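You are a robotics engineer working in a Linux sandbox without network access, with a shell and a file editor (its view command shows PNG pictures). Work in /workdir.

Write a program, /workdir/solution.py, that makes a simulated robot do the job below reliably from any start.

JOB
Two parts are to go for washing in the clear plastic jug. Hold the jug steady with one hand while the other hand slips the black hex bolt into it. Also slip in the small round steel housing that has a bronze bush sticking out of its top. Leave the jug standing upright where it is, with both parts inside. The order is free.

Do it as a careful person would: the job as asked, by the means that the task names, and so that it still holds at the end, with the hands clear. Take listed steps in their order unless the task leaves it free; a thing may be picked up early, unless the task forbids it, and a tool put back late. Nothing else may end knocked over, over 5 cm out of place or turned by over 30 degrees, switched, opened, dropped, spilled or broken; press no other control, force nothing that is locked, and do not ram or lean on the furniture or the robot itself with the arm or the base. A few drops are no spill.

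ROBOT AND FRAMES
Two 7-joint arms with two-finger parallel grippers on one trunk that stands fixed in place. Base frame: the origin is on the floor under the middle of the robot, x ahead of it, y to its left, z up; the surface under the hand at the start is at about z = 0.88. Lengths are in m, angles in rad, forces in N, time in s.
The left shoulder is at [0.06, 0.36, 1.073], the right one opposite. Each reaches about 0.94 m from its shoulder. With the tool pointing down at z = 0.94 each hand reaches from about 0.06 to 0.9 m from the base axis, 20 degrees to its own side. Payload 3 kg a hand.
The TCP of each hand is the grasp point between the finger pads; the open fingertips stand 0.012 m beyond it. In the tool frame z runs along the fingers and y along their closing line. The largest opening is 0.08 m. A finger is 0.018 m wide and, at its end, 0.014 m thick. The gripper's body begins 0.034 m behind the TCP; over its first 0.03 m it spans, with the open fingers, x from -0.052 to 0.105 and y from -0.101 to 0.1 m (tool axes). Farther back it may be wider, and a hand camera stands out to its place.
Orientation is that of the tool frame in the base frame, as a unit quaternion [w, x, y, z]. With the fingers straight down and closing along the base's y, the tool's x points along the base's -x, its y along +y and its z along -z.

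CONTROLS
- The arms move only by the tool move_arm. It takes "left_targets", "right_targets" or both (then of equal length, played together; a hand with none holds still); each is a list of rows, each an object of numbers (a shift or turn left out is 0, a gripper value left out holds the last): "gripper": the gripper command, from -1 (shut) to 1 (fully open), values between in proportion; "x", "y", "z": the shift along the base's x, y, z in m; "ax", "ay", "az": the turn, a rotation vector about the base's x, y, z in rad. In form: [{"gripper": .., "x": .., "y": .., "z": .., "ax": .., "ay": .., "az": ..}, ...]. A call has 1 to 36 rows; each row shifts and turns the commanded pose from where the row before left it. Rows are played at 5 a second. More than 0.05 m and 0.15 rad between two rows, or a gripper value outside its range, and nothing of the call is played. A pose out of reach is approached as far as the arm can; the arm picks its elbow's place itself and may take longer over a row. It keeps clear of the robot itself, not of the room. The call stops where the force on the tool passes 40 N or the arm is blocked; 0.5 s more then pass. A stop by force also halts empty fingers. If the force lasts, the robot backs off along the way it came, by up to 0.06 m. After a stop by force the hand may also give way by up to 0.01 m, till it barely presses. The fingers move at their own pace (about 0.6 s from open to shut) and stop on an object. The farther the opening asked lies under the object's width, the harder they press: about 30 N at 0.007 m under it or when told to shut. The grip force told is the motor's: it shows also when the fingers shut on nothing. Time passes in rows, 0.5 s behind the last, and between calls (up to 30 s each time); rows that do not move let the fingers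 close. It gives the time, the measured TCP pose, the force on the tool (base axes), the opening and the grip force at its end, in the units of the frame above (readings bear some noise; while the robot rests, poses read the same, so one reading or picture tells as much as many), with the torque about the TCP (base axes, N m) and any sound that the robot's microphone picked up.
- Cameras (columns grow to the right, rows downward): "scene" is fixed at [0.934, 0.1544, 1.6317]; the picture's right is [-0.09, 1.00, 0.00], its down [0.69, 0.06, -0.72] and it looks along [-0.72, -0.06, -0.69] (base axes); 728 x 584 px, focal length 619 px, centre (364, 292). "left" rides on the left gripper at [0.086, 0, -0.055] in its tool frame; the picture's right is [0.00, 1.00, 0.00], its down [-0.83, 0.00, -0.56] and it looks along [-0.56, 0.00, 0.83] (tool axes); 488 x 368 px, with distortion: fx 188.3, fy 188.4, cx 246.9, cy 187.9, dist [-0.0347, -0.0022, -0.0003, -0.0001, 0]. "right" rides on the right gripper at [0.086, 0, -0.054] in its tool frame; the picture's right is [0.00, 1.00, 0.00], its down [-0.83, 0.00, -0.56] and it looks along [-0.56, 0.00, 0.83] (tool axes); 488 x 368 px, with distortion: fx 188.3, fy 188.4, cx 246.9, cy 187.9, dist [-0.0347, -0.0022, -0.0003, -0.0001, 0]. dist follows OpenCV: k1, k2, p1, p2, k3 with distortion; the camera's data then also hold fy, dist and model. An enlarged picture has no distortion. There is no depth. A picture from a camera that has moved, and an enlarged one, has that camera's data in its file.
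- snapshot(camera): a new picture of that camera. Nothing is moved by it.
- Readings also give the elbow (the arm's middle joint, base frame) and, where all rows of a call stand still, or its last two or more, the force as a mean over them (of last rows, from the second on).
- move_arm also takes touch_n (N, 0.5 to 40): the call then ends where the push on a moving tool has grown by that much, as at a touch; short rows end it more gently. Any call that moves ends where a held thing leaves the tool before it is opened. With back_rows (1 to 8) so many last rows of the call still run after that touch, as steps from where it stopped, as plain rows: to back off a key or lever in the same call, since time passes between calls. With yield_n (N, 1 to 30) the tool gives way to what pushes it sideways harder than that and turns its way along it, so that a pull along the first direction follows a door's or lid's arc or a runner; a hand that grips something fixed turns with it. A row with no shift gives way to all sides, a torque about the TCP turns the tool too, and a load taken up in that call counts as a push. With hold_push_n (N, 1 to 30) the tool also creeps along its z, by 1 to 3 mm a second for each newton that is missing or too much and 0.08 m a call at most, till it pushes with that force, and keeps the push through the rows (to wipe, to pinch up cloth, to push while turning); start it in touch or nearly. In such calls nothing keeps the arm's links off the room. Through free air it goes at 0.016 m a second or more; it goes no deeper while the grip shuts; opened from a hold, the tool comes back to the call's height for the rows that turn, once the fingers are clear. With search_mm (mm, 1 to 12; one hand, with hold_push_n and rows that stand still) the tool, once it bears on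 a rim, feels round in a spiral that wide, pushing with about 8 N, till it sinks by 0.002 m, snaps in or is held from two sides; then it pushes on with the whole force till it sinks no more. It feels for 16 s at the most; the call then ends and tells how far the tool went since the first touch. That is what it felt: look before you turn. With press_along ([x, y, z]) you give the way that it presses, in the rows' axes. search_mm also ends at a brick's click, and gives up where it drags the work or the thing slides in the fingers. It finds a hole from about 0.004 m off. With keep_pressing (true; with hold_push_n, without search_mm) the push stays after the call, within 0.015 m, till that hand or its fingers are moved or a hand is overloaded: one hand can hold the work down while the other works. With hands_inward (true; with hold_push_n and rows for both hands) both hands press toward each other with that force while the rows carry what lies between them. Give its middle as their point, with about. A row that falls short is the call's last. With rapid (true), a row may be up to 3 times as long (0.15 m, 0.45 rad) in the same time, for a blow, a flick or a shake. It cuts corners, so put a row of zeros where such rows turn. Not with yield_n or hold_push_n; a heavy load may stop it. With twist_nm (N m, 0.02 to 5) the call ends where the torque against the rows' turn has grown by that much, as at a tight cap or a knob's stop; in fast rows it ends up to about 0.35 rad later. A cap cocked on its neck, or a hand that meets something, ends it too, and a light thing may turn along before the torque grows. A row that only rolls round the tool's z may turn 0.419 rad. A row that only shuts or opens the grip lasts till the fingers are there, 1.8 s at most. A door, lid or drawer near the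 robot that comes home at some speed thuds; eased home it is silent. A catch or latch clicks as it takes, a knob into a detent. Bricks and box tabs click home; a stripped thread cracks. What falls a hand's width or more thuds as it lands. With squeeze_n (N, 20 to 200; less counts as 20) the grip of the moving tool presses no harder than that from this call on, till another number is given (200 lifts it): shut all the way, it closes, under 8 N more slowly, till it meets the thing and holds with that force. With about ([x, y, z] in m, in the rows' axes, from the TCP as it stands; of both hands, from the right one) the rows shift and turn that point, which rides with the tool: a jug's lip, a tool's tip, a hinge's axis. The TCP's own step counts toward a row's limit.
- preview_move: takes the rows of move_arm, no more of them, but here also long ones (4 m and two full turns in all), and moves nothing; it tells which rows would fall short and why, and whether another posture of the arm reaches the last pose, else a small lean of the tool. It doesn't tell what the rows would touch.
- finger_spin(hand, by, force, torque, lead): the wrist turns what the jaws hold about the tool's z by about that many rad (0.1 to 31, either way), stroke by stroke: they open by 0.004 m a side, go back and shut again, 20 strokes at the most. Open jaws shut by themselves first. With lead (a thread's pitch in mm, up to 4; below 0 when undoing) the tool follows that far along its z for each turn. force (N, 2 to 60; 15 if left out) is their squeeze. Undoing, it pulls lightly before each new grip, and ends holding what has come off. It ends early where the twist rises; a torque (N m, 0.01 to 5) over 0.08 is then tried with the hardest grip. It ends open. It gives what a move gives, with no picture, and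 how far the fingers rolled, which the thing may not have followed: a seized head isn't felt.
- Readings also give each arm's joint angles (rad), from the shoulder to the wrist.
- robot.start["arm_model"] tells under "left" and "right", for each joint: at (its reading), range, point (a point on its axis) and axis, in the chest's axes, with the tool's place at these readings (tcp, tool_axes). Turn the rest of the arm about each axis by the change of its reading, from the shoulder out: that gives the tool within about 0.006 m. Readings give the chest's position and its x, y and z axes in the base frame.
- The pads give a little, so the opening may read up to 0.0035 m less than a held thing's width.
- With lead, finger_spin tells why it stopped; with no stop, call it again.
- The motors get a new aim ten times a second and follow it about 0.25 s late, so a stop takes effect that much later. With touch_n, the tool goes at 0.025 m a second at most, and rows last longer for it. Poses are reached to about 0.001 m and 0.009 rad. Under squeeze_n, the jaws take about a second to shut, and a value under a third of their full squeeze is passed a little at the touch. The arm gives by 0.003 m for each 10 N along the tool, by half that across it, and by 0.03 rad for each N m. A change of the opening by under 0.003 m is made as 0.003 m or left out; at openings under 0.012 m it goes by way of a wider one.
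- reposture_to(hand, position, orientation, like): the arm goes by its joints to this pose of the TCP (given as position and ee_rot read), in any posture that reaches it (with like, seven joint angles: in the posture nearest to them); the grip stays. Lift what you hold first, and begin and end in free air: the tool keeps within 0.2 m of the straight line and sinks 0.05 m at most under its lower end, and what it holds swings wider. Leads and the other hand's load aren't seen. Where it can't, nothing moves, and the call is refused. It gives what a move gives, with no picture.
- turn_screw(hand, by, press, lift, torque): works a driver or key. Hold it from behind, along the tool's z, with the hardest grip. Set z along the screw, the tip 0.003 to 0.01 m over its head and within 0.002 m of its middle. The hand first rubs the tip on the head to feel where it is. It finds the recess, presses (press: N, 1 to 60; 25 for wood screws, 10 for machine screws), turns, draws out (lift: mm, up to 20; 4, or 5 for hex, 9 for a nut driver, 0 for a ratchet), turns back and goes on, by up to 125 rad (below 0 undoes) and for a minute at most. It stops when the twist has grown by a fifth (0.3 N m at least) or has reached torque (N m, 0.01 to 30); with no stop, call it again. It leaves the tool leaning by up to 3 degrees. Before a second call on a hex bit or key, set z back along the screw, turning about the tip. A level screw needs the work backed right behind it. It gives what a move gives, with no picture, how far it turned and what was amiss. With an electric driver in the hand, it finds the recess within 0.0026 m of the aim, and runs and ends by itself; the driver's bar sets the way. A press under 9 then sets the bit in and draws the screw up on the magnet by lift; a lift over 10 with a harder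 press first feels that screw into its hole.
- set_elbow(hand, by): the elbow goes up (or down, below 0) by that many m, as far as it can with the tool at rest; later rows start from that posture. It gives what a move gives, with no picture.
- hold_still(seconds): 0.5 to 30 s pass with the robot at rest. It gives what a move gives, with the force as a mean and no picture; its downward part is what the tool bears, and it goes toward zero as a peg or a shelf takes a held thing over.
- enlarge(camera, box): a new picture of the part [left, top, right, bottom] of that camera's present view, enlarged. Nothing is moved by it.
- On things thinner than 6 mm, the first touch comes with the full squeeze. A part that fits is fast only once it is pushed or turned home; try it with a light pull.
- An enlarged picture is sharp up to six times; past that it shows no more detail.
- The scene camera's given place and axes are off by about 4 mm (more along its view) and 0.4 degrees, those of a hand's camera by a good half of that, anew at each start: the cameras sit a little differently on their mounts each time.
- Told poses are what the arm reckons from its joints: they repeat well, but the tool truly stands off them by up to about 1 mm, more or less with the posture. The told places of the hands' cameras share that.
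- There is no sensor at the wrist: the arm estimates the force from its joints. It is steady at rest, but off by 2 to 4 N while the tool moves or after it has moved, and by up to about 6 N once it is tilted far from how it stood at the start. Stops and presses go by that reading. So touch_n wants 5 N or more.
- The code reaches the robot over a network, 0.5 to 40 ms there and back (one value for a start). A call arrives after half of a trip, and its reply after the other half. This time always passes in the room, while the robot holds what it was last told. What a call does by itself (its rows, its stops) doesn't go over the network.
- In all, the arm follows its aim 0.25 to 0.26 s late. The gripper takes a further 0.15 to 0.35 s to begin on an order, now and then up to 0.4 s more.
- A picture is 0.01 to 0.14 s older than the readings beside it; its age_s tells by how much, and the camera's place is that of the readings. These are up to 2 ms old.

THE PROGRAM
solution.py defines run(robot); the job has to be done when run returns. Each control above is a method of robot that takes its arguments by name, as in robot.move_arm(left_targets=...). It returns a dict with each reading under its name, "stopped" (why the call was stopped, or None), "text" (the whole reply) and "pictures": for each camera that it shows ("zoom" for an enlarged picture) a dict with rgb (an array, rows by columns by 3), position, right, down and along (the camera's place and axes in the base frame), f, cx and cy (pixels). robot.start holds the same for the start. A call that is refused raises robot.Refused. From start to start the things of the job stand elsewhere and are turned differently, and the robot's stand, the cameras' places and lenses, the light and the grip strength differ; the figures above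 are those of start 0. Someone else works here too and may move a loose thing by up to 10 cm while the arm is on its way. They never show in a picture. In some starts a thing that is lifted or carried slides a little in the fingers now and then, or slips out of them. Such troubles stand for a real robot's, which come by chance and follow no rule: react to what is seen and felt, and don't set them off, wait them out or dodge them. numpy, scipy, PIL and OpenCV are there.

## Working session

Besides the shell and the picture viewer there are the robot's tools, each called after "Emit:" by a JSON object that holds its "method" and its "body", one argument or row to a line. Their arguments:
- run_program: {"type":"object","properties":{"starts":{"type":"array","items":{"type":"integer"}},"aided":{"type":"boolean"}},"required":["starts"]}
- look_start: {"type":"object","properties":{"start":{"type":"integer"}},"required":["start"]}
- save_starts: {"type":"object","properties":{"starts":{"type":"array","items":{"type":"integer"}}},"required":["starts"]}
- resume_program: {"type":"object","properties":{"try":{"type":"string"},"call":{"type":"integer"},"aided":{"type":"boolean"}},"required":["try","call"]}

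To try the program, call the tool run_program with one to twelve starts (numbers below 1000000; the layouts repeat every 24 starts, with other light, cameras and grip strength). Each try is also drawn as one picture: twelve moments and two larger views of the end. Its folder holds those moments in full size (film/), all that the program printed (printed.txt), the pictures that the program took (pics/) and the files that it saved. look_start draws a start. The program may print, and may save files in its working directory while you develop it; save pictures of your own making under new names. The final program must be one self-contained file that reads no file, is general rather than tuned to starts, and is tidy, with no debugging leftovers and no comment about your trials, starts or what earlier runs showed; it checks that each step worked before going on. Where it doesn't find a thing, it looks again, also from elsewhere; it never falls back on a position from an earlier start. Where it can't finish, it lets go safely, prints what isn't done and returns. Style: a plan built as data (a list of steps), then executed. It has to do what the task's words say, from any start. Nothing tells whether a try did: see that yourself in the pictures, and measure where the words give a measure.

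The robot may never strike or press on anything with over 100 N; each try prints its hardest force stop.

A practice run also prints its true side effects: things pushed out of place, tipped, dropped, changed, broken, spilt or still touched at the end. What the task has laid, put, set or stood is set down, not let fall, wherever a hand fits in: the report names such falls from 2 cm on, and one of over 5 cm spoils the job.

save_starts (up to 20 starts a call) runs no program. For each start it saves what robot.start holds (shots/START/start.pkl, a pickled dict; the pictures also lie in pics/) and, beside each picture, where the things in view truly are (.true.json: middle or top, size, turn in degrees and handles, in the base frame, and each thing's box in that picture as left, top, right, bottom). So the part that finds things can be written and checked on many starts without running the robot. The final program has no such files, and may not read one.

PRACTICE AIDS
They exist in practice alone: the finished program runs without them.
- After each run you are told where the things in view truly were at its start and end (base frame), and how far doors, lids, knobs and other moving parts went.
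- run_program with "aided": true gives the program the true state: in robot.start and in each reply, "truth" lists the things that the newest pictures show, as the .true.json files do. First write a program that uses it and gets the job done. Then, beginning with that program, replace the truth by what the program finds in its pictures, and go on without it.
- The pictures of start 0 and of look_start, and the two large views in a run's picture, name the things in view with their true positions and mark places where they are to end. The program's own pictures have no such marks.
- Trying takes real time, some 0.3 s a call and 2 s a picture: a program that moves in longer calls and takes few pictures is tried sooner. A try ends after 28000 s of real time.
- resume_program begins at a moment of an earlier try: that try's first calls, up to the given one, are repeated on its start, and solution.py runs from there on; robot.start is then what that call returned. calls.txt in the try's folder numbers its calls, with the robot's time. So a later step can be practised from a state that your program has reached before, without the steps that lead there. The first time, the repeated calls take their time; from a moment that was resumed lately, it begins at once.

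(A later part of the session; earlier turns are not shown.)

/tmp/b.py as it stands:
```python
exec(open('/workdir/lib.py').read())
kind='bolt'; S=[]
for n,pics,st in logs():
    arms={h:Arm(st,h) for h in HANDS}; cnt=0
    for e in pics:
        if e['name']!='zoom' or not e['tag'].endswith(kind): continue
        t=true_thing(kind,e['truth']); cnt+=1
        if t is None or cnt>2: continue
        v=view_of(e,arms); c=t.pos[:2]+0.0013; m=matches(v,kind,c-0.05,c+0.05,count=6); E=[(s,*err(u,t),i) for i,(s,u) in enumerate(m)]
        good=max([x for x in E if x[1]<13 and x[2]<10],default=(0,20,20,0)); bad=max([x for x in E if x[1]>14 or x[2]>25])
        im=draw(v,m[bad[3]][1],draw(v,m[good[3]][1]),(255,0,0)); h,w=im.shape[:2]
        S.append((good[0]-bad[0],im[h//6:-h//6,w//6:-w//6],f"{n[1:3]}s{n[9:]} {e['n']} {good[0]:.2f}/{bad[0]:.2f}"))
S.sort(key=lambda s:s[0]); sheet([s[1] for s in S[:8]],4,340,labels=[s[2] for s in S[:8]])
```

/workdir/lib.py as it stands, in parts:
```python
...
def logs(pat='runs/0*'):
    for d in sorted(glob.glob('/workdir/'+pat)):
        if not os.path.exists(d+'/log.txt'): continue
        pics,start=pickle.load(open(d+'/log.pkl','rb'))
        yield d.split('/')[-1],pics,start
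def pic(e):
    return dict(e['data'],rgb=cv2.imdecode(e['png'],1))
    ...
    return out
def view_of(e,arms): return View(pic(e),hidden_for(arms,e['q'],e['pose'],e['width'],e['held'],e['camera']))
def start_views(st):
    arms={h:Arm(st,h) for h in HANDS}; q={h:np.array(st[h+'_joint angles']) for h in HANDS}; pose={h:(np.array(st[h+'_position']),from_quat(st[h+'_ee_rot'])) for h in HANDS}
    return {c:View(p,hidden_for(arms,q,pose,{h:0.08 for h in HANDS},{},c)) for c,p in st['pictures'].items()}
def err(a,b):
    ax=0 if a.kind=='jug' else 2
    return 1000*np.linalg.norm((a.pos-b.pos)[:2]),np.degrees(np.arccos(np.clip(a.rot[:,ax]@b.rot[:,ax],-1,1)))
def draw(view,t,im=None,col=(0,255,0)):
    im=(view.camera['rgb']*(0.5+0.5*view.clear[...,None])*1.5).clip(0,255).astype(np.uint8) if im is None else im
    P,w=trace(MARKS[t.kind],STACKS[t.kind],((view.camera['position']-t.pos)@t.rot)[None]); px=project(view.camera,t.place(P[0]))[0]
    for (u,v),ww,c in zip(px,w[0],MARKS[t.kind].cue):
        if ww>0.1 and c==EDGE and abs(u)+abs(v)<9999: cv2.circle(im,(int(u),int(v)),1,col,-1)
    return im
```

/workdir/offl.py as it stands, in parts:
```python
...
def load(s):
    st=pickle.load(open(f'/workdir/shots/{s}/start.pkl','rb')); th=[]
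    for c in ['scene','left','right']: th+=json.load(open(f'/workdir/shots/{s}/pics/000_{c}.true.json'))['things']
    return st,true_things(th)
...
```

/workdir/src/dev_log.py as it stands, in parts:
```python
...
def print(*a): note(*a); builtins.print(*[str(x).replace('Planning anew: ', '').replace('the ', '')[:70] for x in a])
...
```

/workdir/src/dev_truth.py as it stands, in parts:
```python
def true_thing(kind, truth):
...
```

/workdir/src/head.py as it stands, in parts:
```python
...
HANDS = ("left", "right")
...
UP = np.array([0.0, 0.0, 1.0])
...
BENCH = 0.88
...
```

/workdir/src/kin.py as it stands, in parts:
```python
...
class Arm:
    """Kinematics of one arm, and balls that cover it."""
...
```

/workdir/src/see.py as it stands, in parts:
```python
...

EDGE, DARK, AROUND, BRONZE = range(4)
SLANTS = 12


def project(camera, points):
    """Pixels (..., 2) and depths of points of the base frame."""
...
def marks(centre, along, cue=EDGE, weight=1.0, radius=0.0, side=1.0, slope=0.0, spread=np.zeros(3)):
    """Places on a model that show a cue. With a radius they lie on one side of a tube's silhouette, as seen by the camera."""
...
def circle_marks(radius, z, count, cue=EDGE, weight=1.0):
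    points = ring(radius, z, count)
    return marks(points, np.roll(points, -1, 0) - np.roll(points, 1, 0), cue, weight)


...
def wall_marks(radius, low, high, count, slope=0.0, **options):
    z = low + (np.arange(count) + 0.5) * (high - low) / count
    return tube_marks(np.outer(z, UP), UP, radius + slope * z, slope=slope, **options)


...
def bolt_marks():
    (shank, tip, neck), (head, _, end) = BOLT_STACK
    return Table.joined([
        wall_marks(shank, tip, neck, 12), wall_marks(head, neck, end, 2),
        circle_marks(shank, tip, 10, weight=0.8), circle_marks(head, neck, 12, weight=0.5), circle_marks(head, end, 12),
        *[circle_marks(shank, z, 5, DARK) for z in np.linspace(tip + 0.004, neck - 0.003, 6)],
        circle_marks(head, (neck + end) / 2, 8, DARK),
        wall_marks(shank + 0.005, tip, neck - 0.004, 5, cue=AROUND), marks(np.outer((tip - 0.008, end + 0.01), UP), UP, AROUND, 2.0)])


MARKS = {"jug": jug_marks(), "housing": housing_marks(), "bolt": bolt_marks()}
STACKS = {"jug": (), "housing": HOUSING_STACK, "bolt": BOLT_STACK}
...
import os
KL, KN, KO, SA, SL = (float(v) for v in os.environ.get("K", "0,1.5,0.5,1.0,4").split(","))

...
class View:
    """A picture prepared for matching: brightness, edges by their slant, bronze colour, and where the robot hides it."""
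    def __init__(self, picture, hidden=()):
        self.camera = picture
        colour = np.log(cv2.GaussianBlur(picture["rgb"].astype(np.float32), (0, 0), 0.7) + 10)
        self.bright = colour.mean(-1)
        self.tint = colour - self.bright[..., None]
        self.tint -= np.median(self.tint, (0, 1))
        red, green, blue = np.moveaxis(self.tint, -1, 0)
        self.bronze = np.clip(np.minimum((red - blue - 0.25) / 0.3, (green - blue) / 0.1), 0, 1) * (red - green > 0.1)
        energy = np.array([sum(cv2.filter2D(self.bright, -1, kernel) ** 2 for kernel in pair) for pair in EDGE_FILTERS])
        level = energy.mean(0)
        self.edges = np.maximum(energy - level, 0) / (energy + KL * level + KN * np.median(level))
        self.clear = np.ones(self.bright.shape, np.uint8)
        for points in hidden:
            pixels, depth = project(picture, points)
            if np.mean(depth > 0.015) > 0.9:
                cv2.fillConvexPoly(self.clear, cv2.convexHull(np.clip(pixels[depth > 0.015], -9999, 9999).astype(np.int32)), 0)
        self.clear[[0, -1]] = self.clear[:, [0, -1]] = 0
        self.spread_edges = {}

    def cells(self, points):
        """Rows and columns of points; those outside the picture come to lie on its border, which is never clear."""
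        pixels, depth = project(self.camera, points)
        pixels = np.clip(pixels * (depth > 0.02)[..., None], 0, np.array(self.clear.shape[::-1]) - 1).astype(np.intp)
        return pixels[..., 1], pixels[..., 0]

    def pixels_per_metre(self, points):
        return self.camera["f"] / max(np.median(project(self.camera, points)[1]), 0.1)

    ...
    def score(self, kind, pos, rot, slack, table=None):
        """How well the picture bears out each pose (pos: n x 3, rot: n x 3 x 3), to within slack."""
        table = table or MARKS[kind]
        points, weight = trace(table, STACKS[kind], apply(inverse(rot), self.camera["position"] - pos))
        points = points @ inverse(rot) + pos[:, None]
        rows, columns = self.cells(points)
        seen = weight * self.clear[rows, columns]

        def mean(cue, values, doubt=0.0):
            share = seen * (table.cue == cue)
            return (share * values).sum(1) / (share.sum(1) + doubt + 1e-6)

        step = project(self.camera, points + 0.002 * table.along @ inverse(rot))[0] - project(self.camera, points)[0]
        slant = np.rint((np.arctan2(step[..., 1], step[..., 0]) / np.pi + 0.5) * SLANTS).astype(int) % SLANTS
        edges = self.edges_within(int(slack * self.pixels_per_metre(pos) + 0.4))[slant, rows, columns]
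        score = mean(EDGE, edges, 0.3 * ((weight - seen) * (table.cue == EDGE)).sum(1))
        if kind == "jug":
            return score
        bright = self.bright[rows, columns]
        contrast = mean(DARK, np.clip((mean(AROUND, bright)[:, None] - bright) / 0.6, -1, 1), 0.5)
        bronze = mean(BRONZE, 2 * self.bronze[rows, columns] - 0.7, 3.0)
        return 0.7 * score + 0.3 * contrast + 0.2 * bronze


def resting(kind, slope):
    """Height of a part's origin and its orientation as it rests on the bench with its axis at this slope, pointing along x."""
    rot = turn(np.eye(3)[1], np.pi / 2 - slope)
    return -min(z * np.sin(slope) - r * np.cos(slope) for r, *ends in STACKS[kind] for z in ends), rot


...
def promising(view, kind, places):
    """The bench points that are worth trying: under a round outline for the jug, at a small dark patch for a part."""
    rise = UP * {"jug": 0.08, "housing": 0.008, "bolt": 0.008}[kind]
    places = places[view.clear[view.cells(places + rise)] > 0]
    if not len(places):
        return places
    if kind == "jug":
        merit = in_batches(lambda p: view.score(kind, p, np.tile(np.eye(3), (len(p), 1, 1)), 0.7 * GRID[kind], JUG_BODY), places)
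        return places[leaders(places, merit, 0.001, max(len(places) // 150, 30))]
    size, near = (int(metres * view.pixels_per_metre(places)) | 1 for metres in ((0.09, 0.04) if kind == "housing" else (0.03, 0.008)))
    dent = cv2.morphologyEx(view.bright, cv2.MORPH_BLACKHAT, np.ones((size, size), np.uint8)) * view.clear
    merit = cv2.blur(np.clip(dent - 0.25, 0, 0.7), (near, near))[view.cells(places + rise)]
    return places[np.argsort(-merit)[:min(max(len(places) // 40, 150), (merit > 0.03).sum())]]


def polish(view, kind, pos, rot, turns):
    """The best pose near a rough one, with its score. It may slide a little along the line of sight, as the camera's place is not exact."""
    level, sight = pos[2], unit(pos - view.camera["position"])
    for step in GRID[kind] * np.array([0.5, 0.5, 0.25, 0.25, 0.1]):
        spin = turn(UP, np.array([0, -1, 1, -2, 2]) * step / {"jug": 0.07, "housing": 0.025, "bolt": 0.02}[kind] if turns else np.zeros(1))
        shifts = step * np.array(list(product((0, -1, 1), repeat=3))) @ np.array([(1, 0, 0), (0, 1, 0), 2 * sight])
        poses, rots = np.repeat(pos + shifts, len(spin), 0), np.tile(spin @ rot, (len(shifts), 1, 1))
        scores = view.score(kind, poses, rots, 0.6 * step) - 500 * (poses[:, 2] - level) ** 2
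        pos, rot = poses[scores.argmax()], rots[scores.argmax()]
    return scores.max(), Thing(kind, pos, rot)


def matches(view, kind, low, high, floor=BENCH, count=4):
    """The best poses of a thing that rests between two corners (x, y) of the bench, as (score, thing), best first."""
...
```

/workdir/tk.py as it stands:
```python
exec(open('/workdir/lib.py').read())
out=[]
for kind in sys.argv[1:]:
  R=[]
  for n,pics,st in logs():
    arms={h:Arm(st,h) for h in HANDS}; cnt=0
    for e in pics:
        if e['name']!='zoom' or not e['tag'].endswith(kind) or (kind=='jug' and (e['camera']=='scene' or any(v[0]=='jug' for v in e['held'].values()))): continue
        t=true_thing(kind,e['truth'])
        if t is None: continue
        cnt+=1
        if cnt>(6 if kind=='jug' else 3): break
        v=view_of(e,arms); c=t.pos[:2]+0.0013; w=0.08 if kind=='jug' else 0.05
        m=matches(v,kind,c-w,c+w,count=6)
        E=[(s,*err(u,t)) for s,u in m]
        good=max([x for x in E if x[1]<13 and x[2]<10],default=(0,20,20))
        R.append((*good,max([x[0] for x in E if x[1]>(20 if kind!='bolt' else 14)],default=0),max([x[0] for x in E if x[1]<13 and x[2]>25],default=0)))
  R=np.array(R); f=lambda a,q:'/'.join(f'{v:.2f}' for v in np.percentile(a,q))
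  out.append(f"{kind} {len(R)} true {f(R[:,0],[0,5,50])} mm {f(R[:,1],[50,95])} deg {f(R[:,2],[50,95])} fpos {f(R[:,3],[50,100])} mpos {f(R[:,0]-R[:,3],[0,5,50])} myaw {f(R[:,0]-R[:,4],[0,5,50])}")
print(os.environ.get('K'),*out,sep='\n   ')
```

View /tmp/z.png

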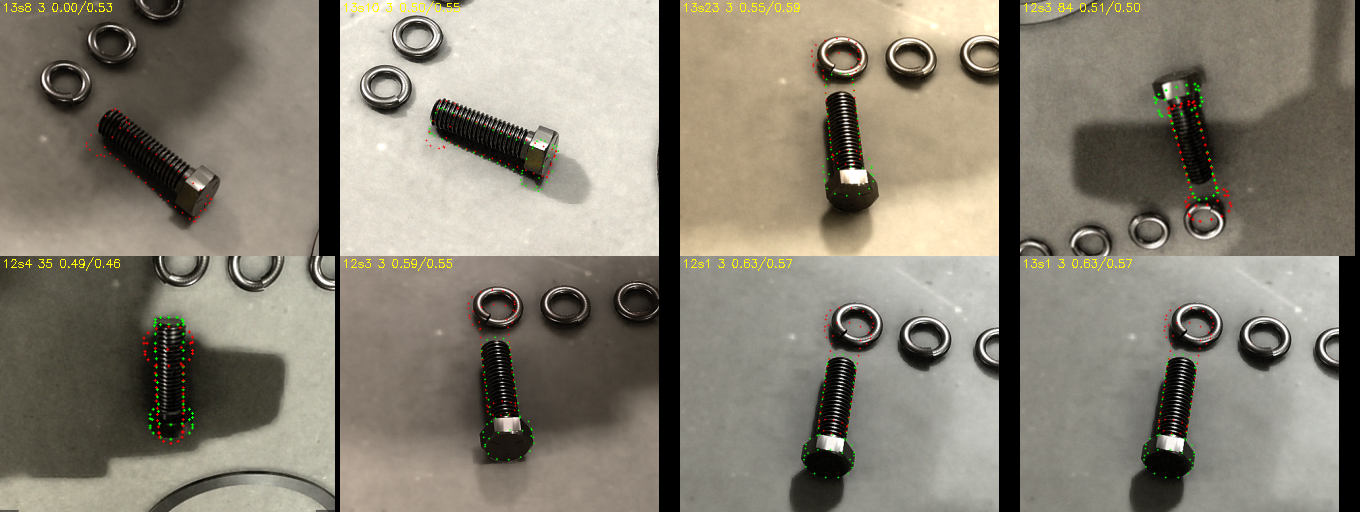

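```bash
cd /workdir; python3 - <<'E'
p=open('src/see.py').read()
p=p.replace('KL, KN, KO, SA, SL = (float(v) for v in os.environ.get("K", "0,1.5,0.5,1.0,4").split(","))','KL, KN, KO, SA, SL = 0, 1.5, 0.5, 1.0, 4\nRES, WC, WE, CT = (float(v) for v in os.environ.get("K", "0.8,0.5,3,0.5").split(","))')
old=p[p.index("        contrast = mean(DARK"):p.index("def resting(")]
new='''        darker = mean(DARK, np.clip((mean(AROUND, bright)[:, None] - bright) / CT, -1, 1), 0.5)
        lighter = mean(AROUND, np.clip((bright - mean(DARK, bright)[:, None]) / CT, -1, 1), 0.5)
        bronze = mean(BRONZE, 2 * self.bronze[rows, columns] - 0.7, 3.0)
        return (1 - WC) * score + WC * (darker + lighter) / 2 + 0.2 * bronze


'''
p=p.replace(old,new)
p=p.replace("marks(np.outer((tip - 0.008, end + 0.01), UP), UP, AROUND, 2.0)","marks(np.outer((tip - 0.008, end + 0.012), UP), UP, AROUND, WE)")
p=p.replace("EDGE, DARK, AROUND, BRONZE = range(4)",'EDGE, DARK, AROUND, BRONZE = range(4)\nimport os\nRES, WC, WE, CT = (float(v) for v in os.environ.get("K", "0.8,0.5,3,0.5").split(","))')
open('src/see.py','w').write(p)
p=open('lib.py').read()
p=p.replace("def view_of(e,arms): return View(pic(e),","""def shrunk(e):
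    p=pic(e); kind=e['tag'].split()[-1]; t=true_thing(kind,e['truth']) if kind in ('bolt','housing') and e['name']=='zoom' else None
    if t is None: return p
    k=min(1,project(p,t.pos)[1]/p['f']*1000/RES)
    return dict(p,rgb=cv2.resize(p['rgb'],None,fx=k,fy=k,interpolation=cv2.INTER_AREA),f=p['f']*k,cx=p['cx']*k,cy=p['cy']*k)
def view_of(e,arms): return View(shrunk(e),""")
open('lib.py','w').write(p)
E
export OMP_NUM_THREADS=1 OPENBLAS_NUM_THREADS=1; printf '%s\n' 0.8,0.5,3,0.5 0.55,0.5,3,0.5 1.1,0.5,3,0.5 0.8,0.3,3,0.5 0.8,0.5,3,0.8 0.8,0.5,1,0.5  | xargs -P2 -I{} sh -c 'K={} python3 tk.py housing bolt'
```

```text
0.8,0.5,3,0.5
   housing 41 true 0.00/0.65/0.89 mm 5.85/10.85 deg 0.00/0.00 fpos 0.58/0.70 mpos -0.48/0.04/0.29 myaw 0.00/0.05/0.58
   bolt 30 true 0.62/0.63/0.73 mm 4.27/9.10 deg 0.72/2.43 fpos 0.58/0.65 mpos 0.01/0.02/0.13 myaw -0.03/-0.03/0.11
0.55,0.5,3,0.5
   housing 41 true 0.00/0.69/0.90 mm 5.63/11.40 deg 0.00/0.00 fpos 0.57/0.66 mpos -0.50/0.12/0.32 myaw 0.00/0.22/0.64
   bolt 30 true 0.61/0.62/0.73 mm 4.10/9.45 deg 0.86/3.32 fpos 0.59/0.65 mpos -0.02/-0.01/0.14 myaw -0.02/-0.01/0.11
1.1,0.5,3,0.5
   housing 41 true 0.60/0.68/0.87 mm 5.27/10.44 deg 0.00/0.00 fpos 0.58/0.71 mpos 0.03/0.09/0.29 myaw -0.01/0.12/0.68
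   bolt 30 true 0.62/0.62/0.73 mm 3.87/9.90 deg 1.00/3.06 fpos 0.60/0.66 mpos 0.01/0.01/0.14 myaw -0.03/0.03/0.11
0.8,0.3,3,0.5
   housing 41 true 0.00/0.62/0.82 mm 5.85/11.36 deg 0.00/0.00 fpos 0.49/0.61 mpos -0.45/0.11/0.33 myaw -0.06/0.05/0.59
   bolt 30 true 0.55/0.56/0.65 mm 4.14/8.67 deg 0.86/2.75 fpos 0.50/0.56 mpos 0.01/0.03/0.17 myaw -0.07/-0.01/0.13
0.8,0.5,3,0.8
   housing 41 true 0.00/0.65/0.87 mm 5.95/11.95 deg 0.00/0.00 fpos 0.55/0.68 mpos -0.47/0.07/0.30 myaw -0.05/0.01/0.60
   bolt 30 true 0.59/0.61/0.71 mm 4.08/8.79 deg 1.00/3.50 fpos 0.55/0.64 mpos 0.00/0.01/0.16 myaw -0.03/-0.02/0.11
0.8,0.5,1,0.5
   housing 41 true 0.00/0.65/0.89 mm 5.85/10.85 deg 0.00/0.00 fpos 0.58/0.70 mpos -0.48/0.04/0.29 myaw 0.00/0.05/0.58
   bolt 30 true 0.61/0.65/0.72 mm 4.06/8.79 deg 0.86/3.89 fpos 0.59/0.64 mpos 0.02/0.03/0.13 myaw -0.04/0.01/0.11
```

```bash
cd /workdir; sed -i 's/"0.8,0.5,3,0.5"/"0.8,0.35,2,0.6"/' src/see.py; sed -i "s/^kind='bolt'; S=\[\]/S=[]/; s/^for n,pics,st in logs():/for kind in ('bolt','housing'):\n  for n,pics,st in logs():/; s/cnt>2/cnt>3/; s/^S.sort.*/S=[s for k in ('bolt','housing') for s in sorted([s for s in S if s[3]==k],key=lambda s:s[0])[:6]]; sheet([s[1] for s in S],6,240,labels=[s[2] for s in S])/; s/{bad\[0\]:.2f}\"))/{bad[0]:.2f}\",kind))/; s/im\[h\/\/6:-h\/\/6,w\/\/6:-w\/\/6\]/im[h\/\/8:-h\/\/8,w\/\/8:-w\/\/8]/" /tmp/b.py; sed -i 's/cv2.circle(im,(int(u),int(v)),1,col,-1)/cv2.circle(im,(int(u),int(v)),int(im.shape[0]>300),col,-1)/' lib.py; python3 /tmp/b.py
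```

```text
(no output)
```

View /tmp/z.png

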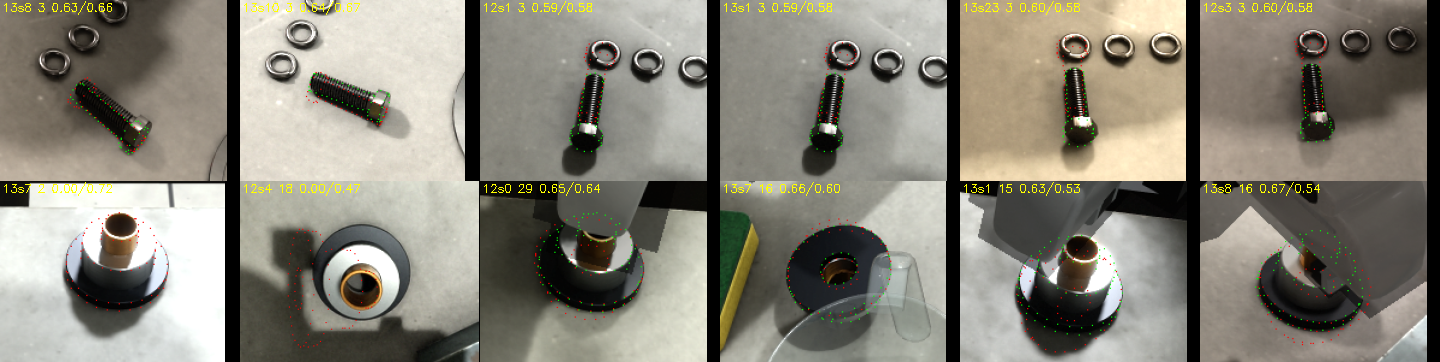

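```bash
cd /workdir; python3 - <<'E'
p=open('src/see.py').read()
old=p[p.index("        bright = self.bright[rows, columns]"):p.index("def resting(")]
new='''        bright, dim = self.bright[rows, columns], self.dim[rows, columns]
        darker = mean(DARK, np.clip((mean(AROUND, bright)[:, None] - dim - 0.15) / CT, 0, 1), 0.5)
        lighter = mean(AROUND, np.clip((bright - mean(DARK, dim)[:, None] - 0.15) / CT, 0, 1), 0.5)
        bronze = mean(BRONZE, 2 * self.bronze[rows, columns] - 0.7, 3.0)
        share = WC if kind == "bolt" else 0.25
        return (1 - share) * score + share * darker * lighter + 0.2 * bronze


'''
p=p.replace(old,new)
p=p.replace("        self.tint = colour - self.bright[..., None]\n","        self.dim = cv2.morphologyEx(self.bright, cv2.MORPH_OPEN, np.ones((3, 3), np.uint8))\n        self.tint = colour - self.bright[..., None]\n")
old=p[p.index("        *[circle_marks(shank, z, 5, DARK)"):p.index("MARKS = {")]
new='''        *[circle_marks(shank, z, 5, DARK) for z in np.linspace(tip + 0.003, neck - 0.003, 8)],
        circle_marks(head, (neck + end) / 2, 8, DARK), circle_marks(shank, end, 4, DARK),
        wall_marks(shank + 0.004, tip, neck - 0.004, 5, cue=AROUND), wall_marks(head + 0.004, neck, end, 1, cue=AROUND),
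        circle_marks(shank, tip - 0.005, 6, AROUND, WE), circle_marks(head, end + 0.006, 6, AROUND, WE)])


'''
p=p.replace(old,new)
old=p[p.index("    size, near = "):p.index("def polish(")]
new='''    size, near = (int(metres * view.pixels_per_metre(places)) | 1 for metres in ((0.09, 0.07) if kind == "housing" else (0.03, 0.008)))
    dent = cv2.morphologyEx(view.dim, cv2.MORPH_BLACKHAT, np.ones((size, size), np.uint8))
    merit = np.clip(dent - 0.25, 0, 0.7) + (kind == "housing") * np.minimum(3 * view.bronze * cv2.dilate(dent, np.ones((9, 9))), 2)
    merit = cv2.blur(merit * view.clear, (near, near))[view.cells(places + rise)]
    return places[np.argsort(-merit)[:min(max(len(places) // 40, 250), (merit > 0.02).sum())]]


'''
p=p.replace(old,new)
open('src/see.py','w').write(p)
E
export OMP_NUM_THREADS=1 OPENBLAS_NUM_THREADS=1; printf '%s\n' "0.8,0.5,1,0.5 python3 tk.py housing bolt" "0.8,0.5,0.6,0.8 python3 tk.py housing bolt" "0.8,0.65,1,0.5 python3 tk.py bolt" "0.8,0.35,1,0.5 python3 tk.py bolt"  "0.8,0.5,2,0.5 python3 tk.py bolt" "0.8,0.5,1,0.3 python3 tk.py bolt" | xargs -P2 -I{} sh -c 'K={}'
```

```text
0.8,0.5,0.6,0.8
   housing 41 true 0.00/0.54/0.75 mm 5.85/11.65 deg 0.00/0.00 fpos 0.40/0.56 mpos -0.35/0.16/0.36 myaw -0.37/0.31/0.55
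   bolt 30 true 0.39/0.48/0.61 mm 4.63/8.91 deg 0.72/3.32 fpos 0.43/0.54 mpos 0.03/0.06/0.17 myaw -0.07/-0.03/0.13
0.8,0.5,1,0.5
   housing 41 true 0.00/0.59/0.77 mm 5.85/11.31 deg 0.00/0.00 fpos 0.42/0.57 mpos -0.39/0.14/0.35 myaw -0.39/0.13/0.54
   bolt 30 true 0.49/0.55/0.66 mm 4.46/9.65 deg 0.86/7.38 fpos 0.48/0.57 mpos 0.02/0.04/0.19 myaw -0.06/0.00/0.12
0.8,0.65,1,0.5
   bolt 30 true 0.00/0.59/0.72 mm 4.49/9.89 deg 0.86/7.95 fpos 0.52/0.66 mpos -0.45/0.01/0.22 myaw -0.49/-0.03/0.09
0.8,0.35,1,0.5
   bolt 30 true 0.47/0.52/0.62 mm 3.84/8.78 deg 1.14/3.32 fpos 0.45/0.51 mpos 0.04/0.06/0.19 myaw -0.04/0.01/0.13
0.8,0.5,2,0.5
   bolt 30 true 0.54/0.54/0.66 mm 4.14/8.91 deg 1.00/5.66 fpos 0.45/0.59 mpos 0.00/0.02/0.21 myaw -0.03/-0.03/0.10
0.8,0.5,1,0.3
   bolt 30 true 0.52/0.59/0.69 mm 4.11/9.15 deg 1.00/5.35 fpos 0.50/0.60 mpos -0.00/0.05/0.20 myaw -0.03/0.02/0.11
```

```bash
cd /workdir; sed -i 's/"0.8,0.35,2,0.6"/"0.8,0.4,1.5,0.45"/' src/see.py; cat > /tmp/c.py <<'E'
exec(open('/workdir/lib.py').read())
for n,pics,st in logs('runs/01[23]_start[47]'):
    arms={h:Arm(st,h) for h in HANDS}
    for e in pics:
        if (n[:3]+n[9:],e['n']) in (('0124',18),('0137',2)):
            t=true_thing('housing',e['truth']); v=view_of(e,arms); c=t.pos[:2]+0.0013
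            print(n,[(round(s,2),np.round(err(u,t)).tolist()) for s,u in matches(v,'housing',c-0.05,c+0.05)][:3])
            s,u=polish(v,'housing',t.pos,t.rot,False); print(' from truth',s,u.pos-t.pos)
            axes = [np.arange(a, b, 0.005) for a, b in zip(c-0.05,c+0.05)]
            P=promising(v,'housing',np.stack(np.meshgrid(*axes, BENCH), -1).reshape(-1, 3)); print(len(P),np.linalg.norm(P-u.pos,axis=1).min())
            print(' coarse',v.score('housing',P,np.tile(np.eye(3),(len(P),1,1)),0.0035).max())
E
python3 /tmp/c.py
cat > tstart.py <<'E'
exec(open('/workdir/lib.py').read())
from offl import load
LOW,HIGH=np.array([0.3,-0.5]),np.array([0.95,0.5])
for s in map(int,sys.argv[1:]):
    st,T=load(s); V=start_views(st); o=f'{s:2d}'; t0=time.time()
    for kind in ('jug','housing','bolt'):
        o+=' |'; 
        for c,v in V.items():
            m=matches(v,kind,LOW,HIGH,count=4); d=[np.linalg.norm((u.pos-T[kind].pos)[:2]) for _,u in m]
            g=max([sc for (sc,_),x in zip(m,d) if x<0.022],default=0); b=max([sc for (sc,_),x in zip(m,d) if x>0.035],default=0)
            o+=f" {100*g:2.0f}/{100*b:2.0f}{' ' if g>b else '*'}"
    print(o,f'{time.time()-t0:.0f}s',flush=True)
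E
export OMP_NUM_THREADS=1 OPENBLAS_NUM_THREADS=1; (python3 tstart.py $(seq 0 11) > /tmp/a.txt 2>&1 & python3 tstart.py $(seq 12 23) > /tmp/b.txt 2>&1; wait); cat /tmp/a.txt /tmp/b.txt
```

```text
012_start4 [(np.float64(0.74), [3.0, 0.0]), (np.float64(0.35), [16.0, 113.0]), (np.float64(0.34), [1.0, 180.0])]
 from truth 0.7341216957939414 [ 0.00321535 -0.00118158 -0.00391178]
250 0.005012864559430889
 coarse 0.6705874236207154
013_start7 [(np.float64(0.67), [15.0, 0.0]), (np.float64(0.45), [18.0, 180.0]), (np.float64(0.39), [12.0, 113.0])]
 from truth 0.5702775908296662 [-0.00861707  0.00132637 -0.00078319]
250 0.0007880117174935324
 coarse 0.7013899478033061
 0 | 51/27  49/33  47/34  |  0/42* 55/40  36/41* | 63/52  52/44  58/54  9s
 1 | 59/36  36/30  38/33  |  0/47*  0/45* 32/50* | 54/60* 53/48  56/53  8s
 2 | 61/24  42/37  49/37  |  0/44*  0/44* 72/47  | 61/46  47/54* 55/52  9s
 3 | 64/31  41/35  37/35  |  0/40* 64/44   0/43* | 61/57  56/52  53/50  9s
 4 | 60/24  48/35  58/36  | 74/43  51/40  62/43  | 68/46  58/59* 64/45  9s
 5 | 58/33  43/30  42/34  | 77/46  69/47  65/50  | 56/51  52/51   0/51* 8s
 6 | 63/41  44/34  51/39  | 73/47  54/46  64/46  | 70/51  59/50  65/47  10s
 7 | 61/42  39/33  46/32  |  0/47* 49/48  72/45  | 62/49  63/51  63/53  9s
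 8 | 61/37  54/38  52/35  | 71/42  51/44   0/44* | 61/46  52/47  55/44  9s
 9 | 54/43  45/31  51/36  |  0/44* 61/44   0/50* | 67/59  59/55  61/46  9s
10 | 59/35  39/35  33/34* | 66/33  58/35  62/41  | 63/55  61/54  58/49  9s
11 | 63/29  40/35  36/31  |  0/48* 57/46  81/53  |  0/56* 54/47  67/54  10s
12 | 61/30  44/33  42/35  |  0/46* 50/42  54/49  | 66/44  57/54  56/50  8s
13 | 55/44  49/30  39/38  |  0/43*  0/39*  0/53* | 53/56* 58/58* 56/43  9s
14 | 59/ 0  51/36  47/32  |  0/41* 61/47   0/39* | 66/47  51/49  45/45* 8s
15 | 56/36  41/36  35/34  |  0/47* 58/48  66/46  | 55/52  58/55  56/50  10s
16 | 59/27  38/33  37/39* | 77/41  66/38  69/41  | 68/50  58/52  54/52  9s
17 | 56/27  48/36   0/38* |  0/48* 56/49  62/42  |  0/52* 63/52  60/51  9s
18 | 62/38  40/41* 41/35  |  0/48* 59/43  76/42  | 63/51  59/52  65/57  9s
19 | 59/27  39/36  37/35  |  0/46* 44/43   0/43* | 69/43  55/49  54/46  8s
20 | 61/43  53/33  50/34  | 67/39  49/44   0/52* | 63/50  57/50  52/50  8s
21 | 65/37  55/34   0/34* | 82/39   0/45*  0/39* | 66/51  62/50  53/43  8s
22 | 57/ 0  48/32  54/33  |  0/48* 63/43  77/53  |  0/47* 53/51  57/51  8s
23 | 61/36  42/33  40/34  |  0/48* 63/45  74/47  | 55/57* 60/56  64/50  9s
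```

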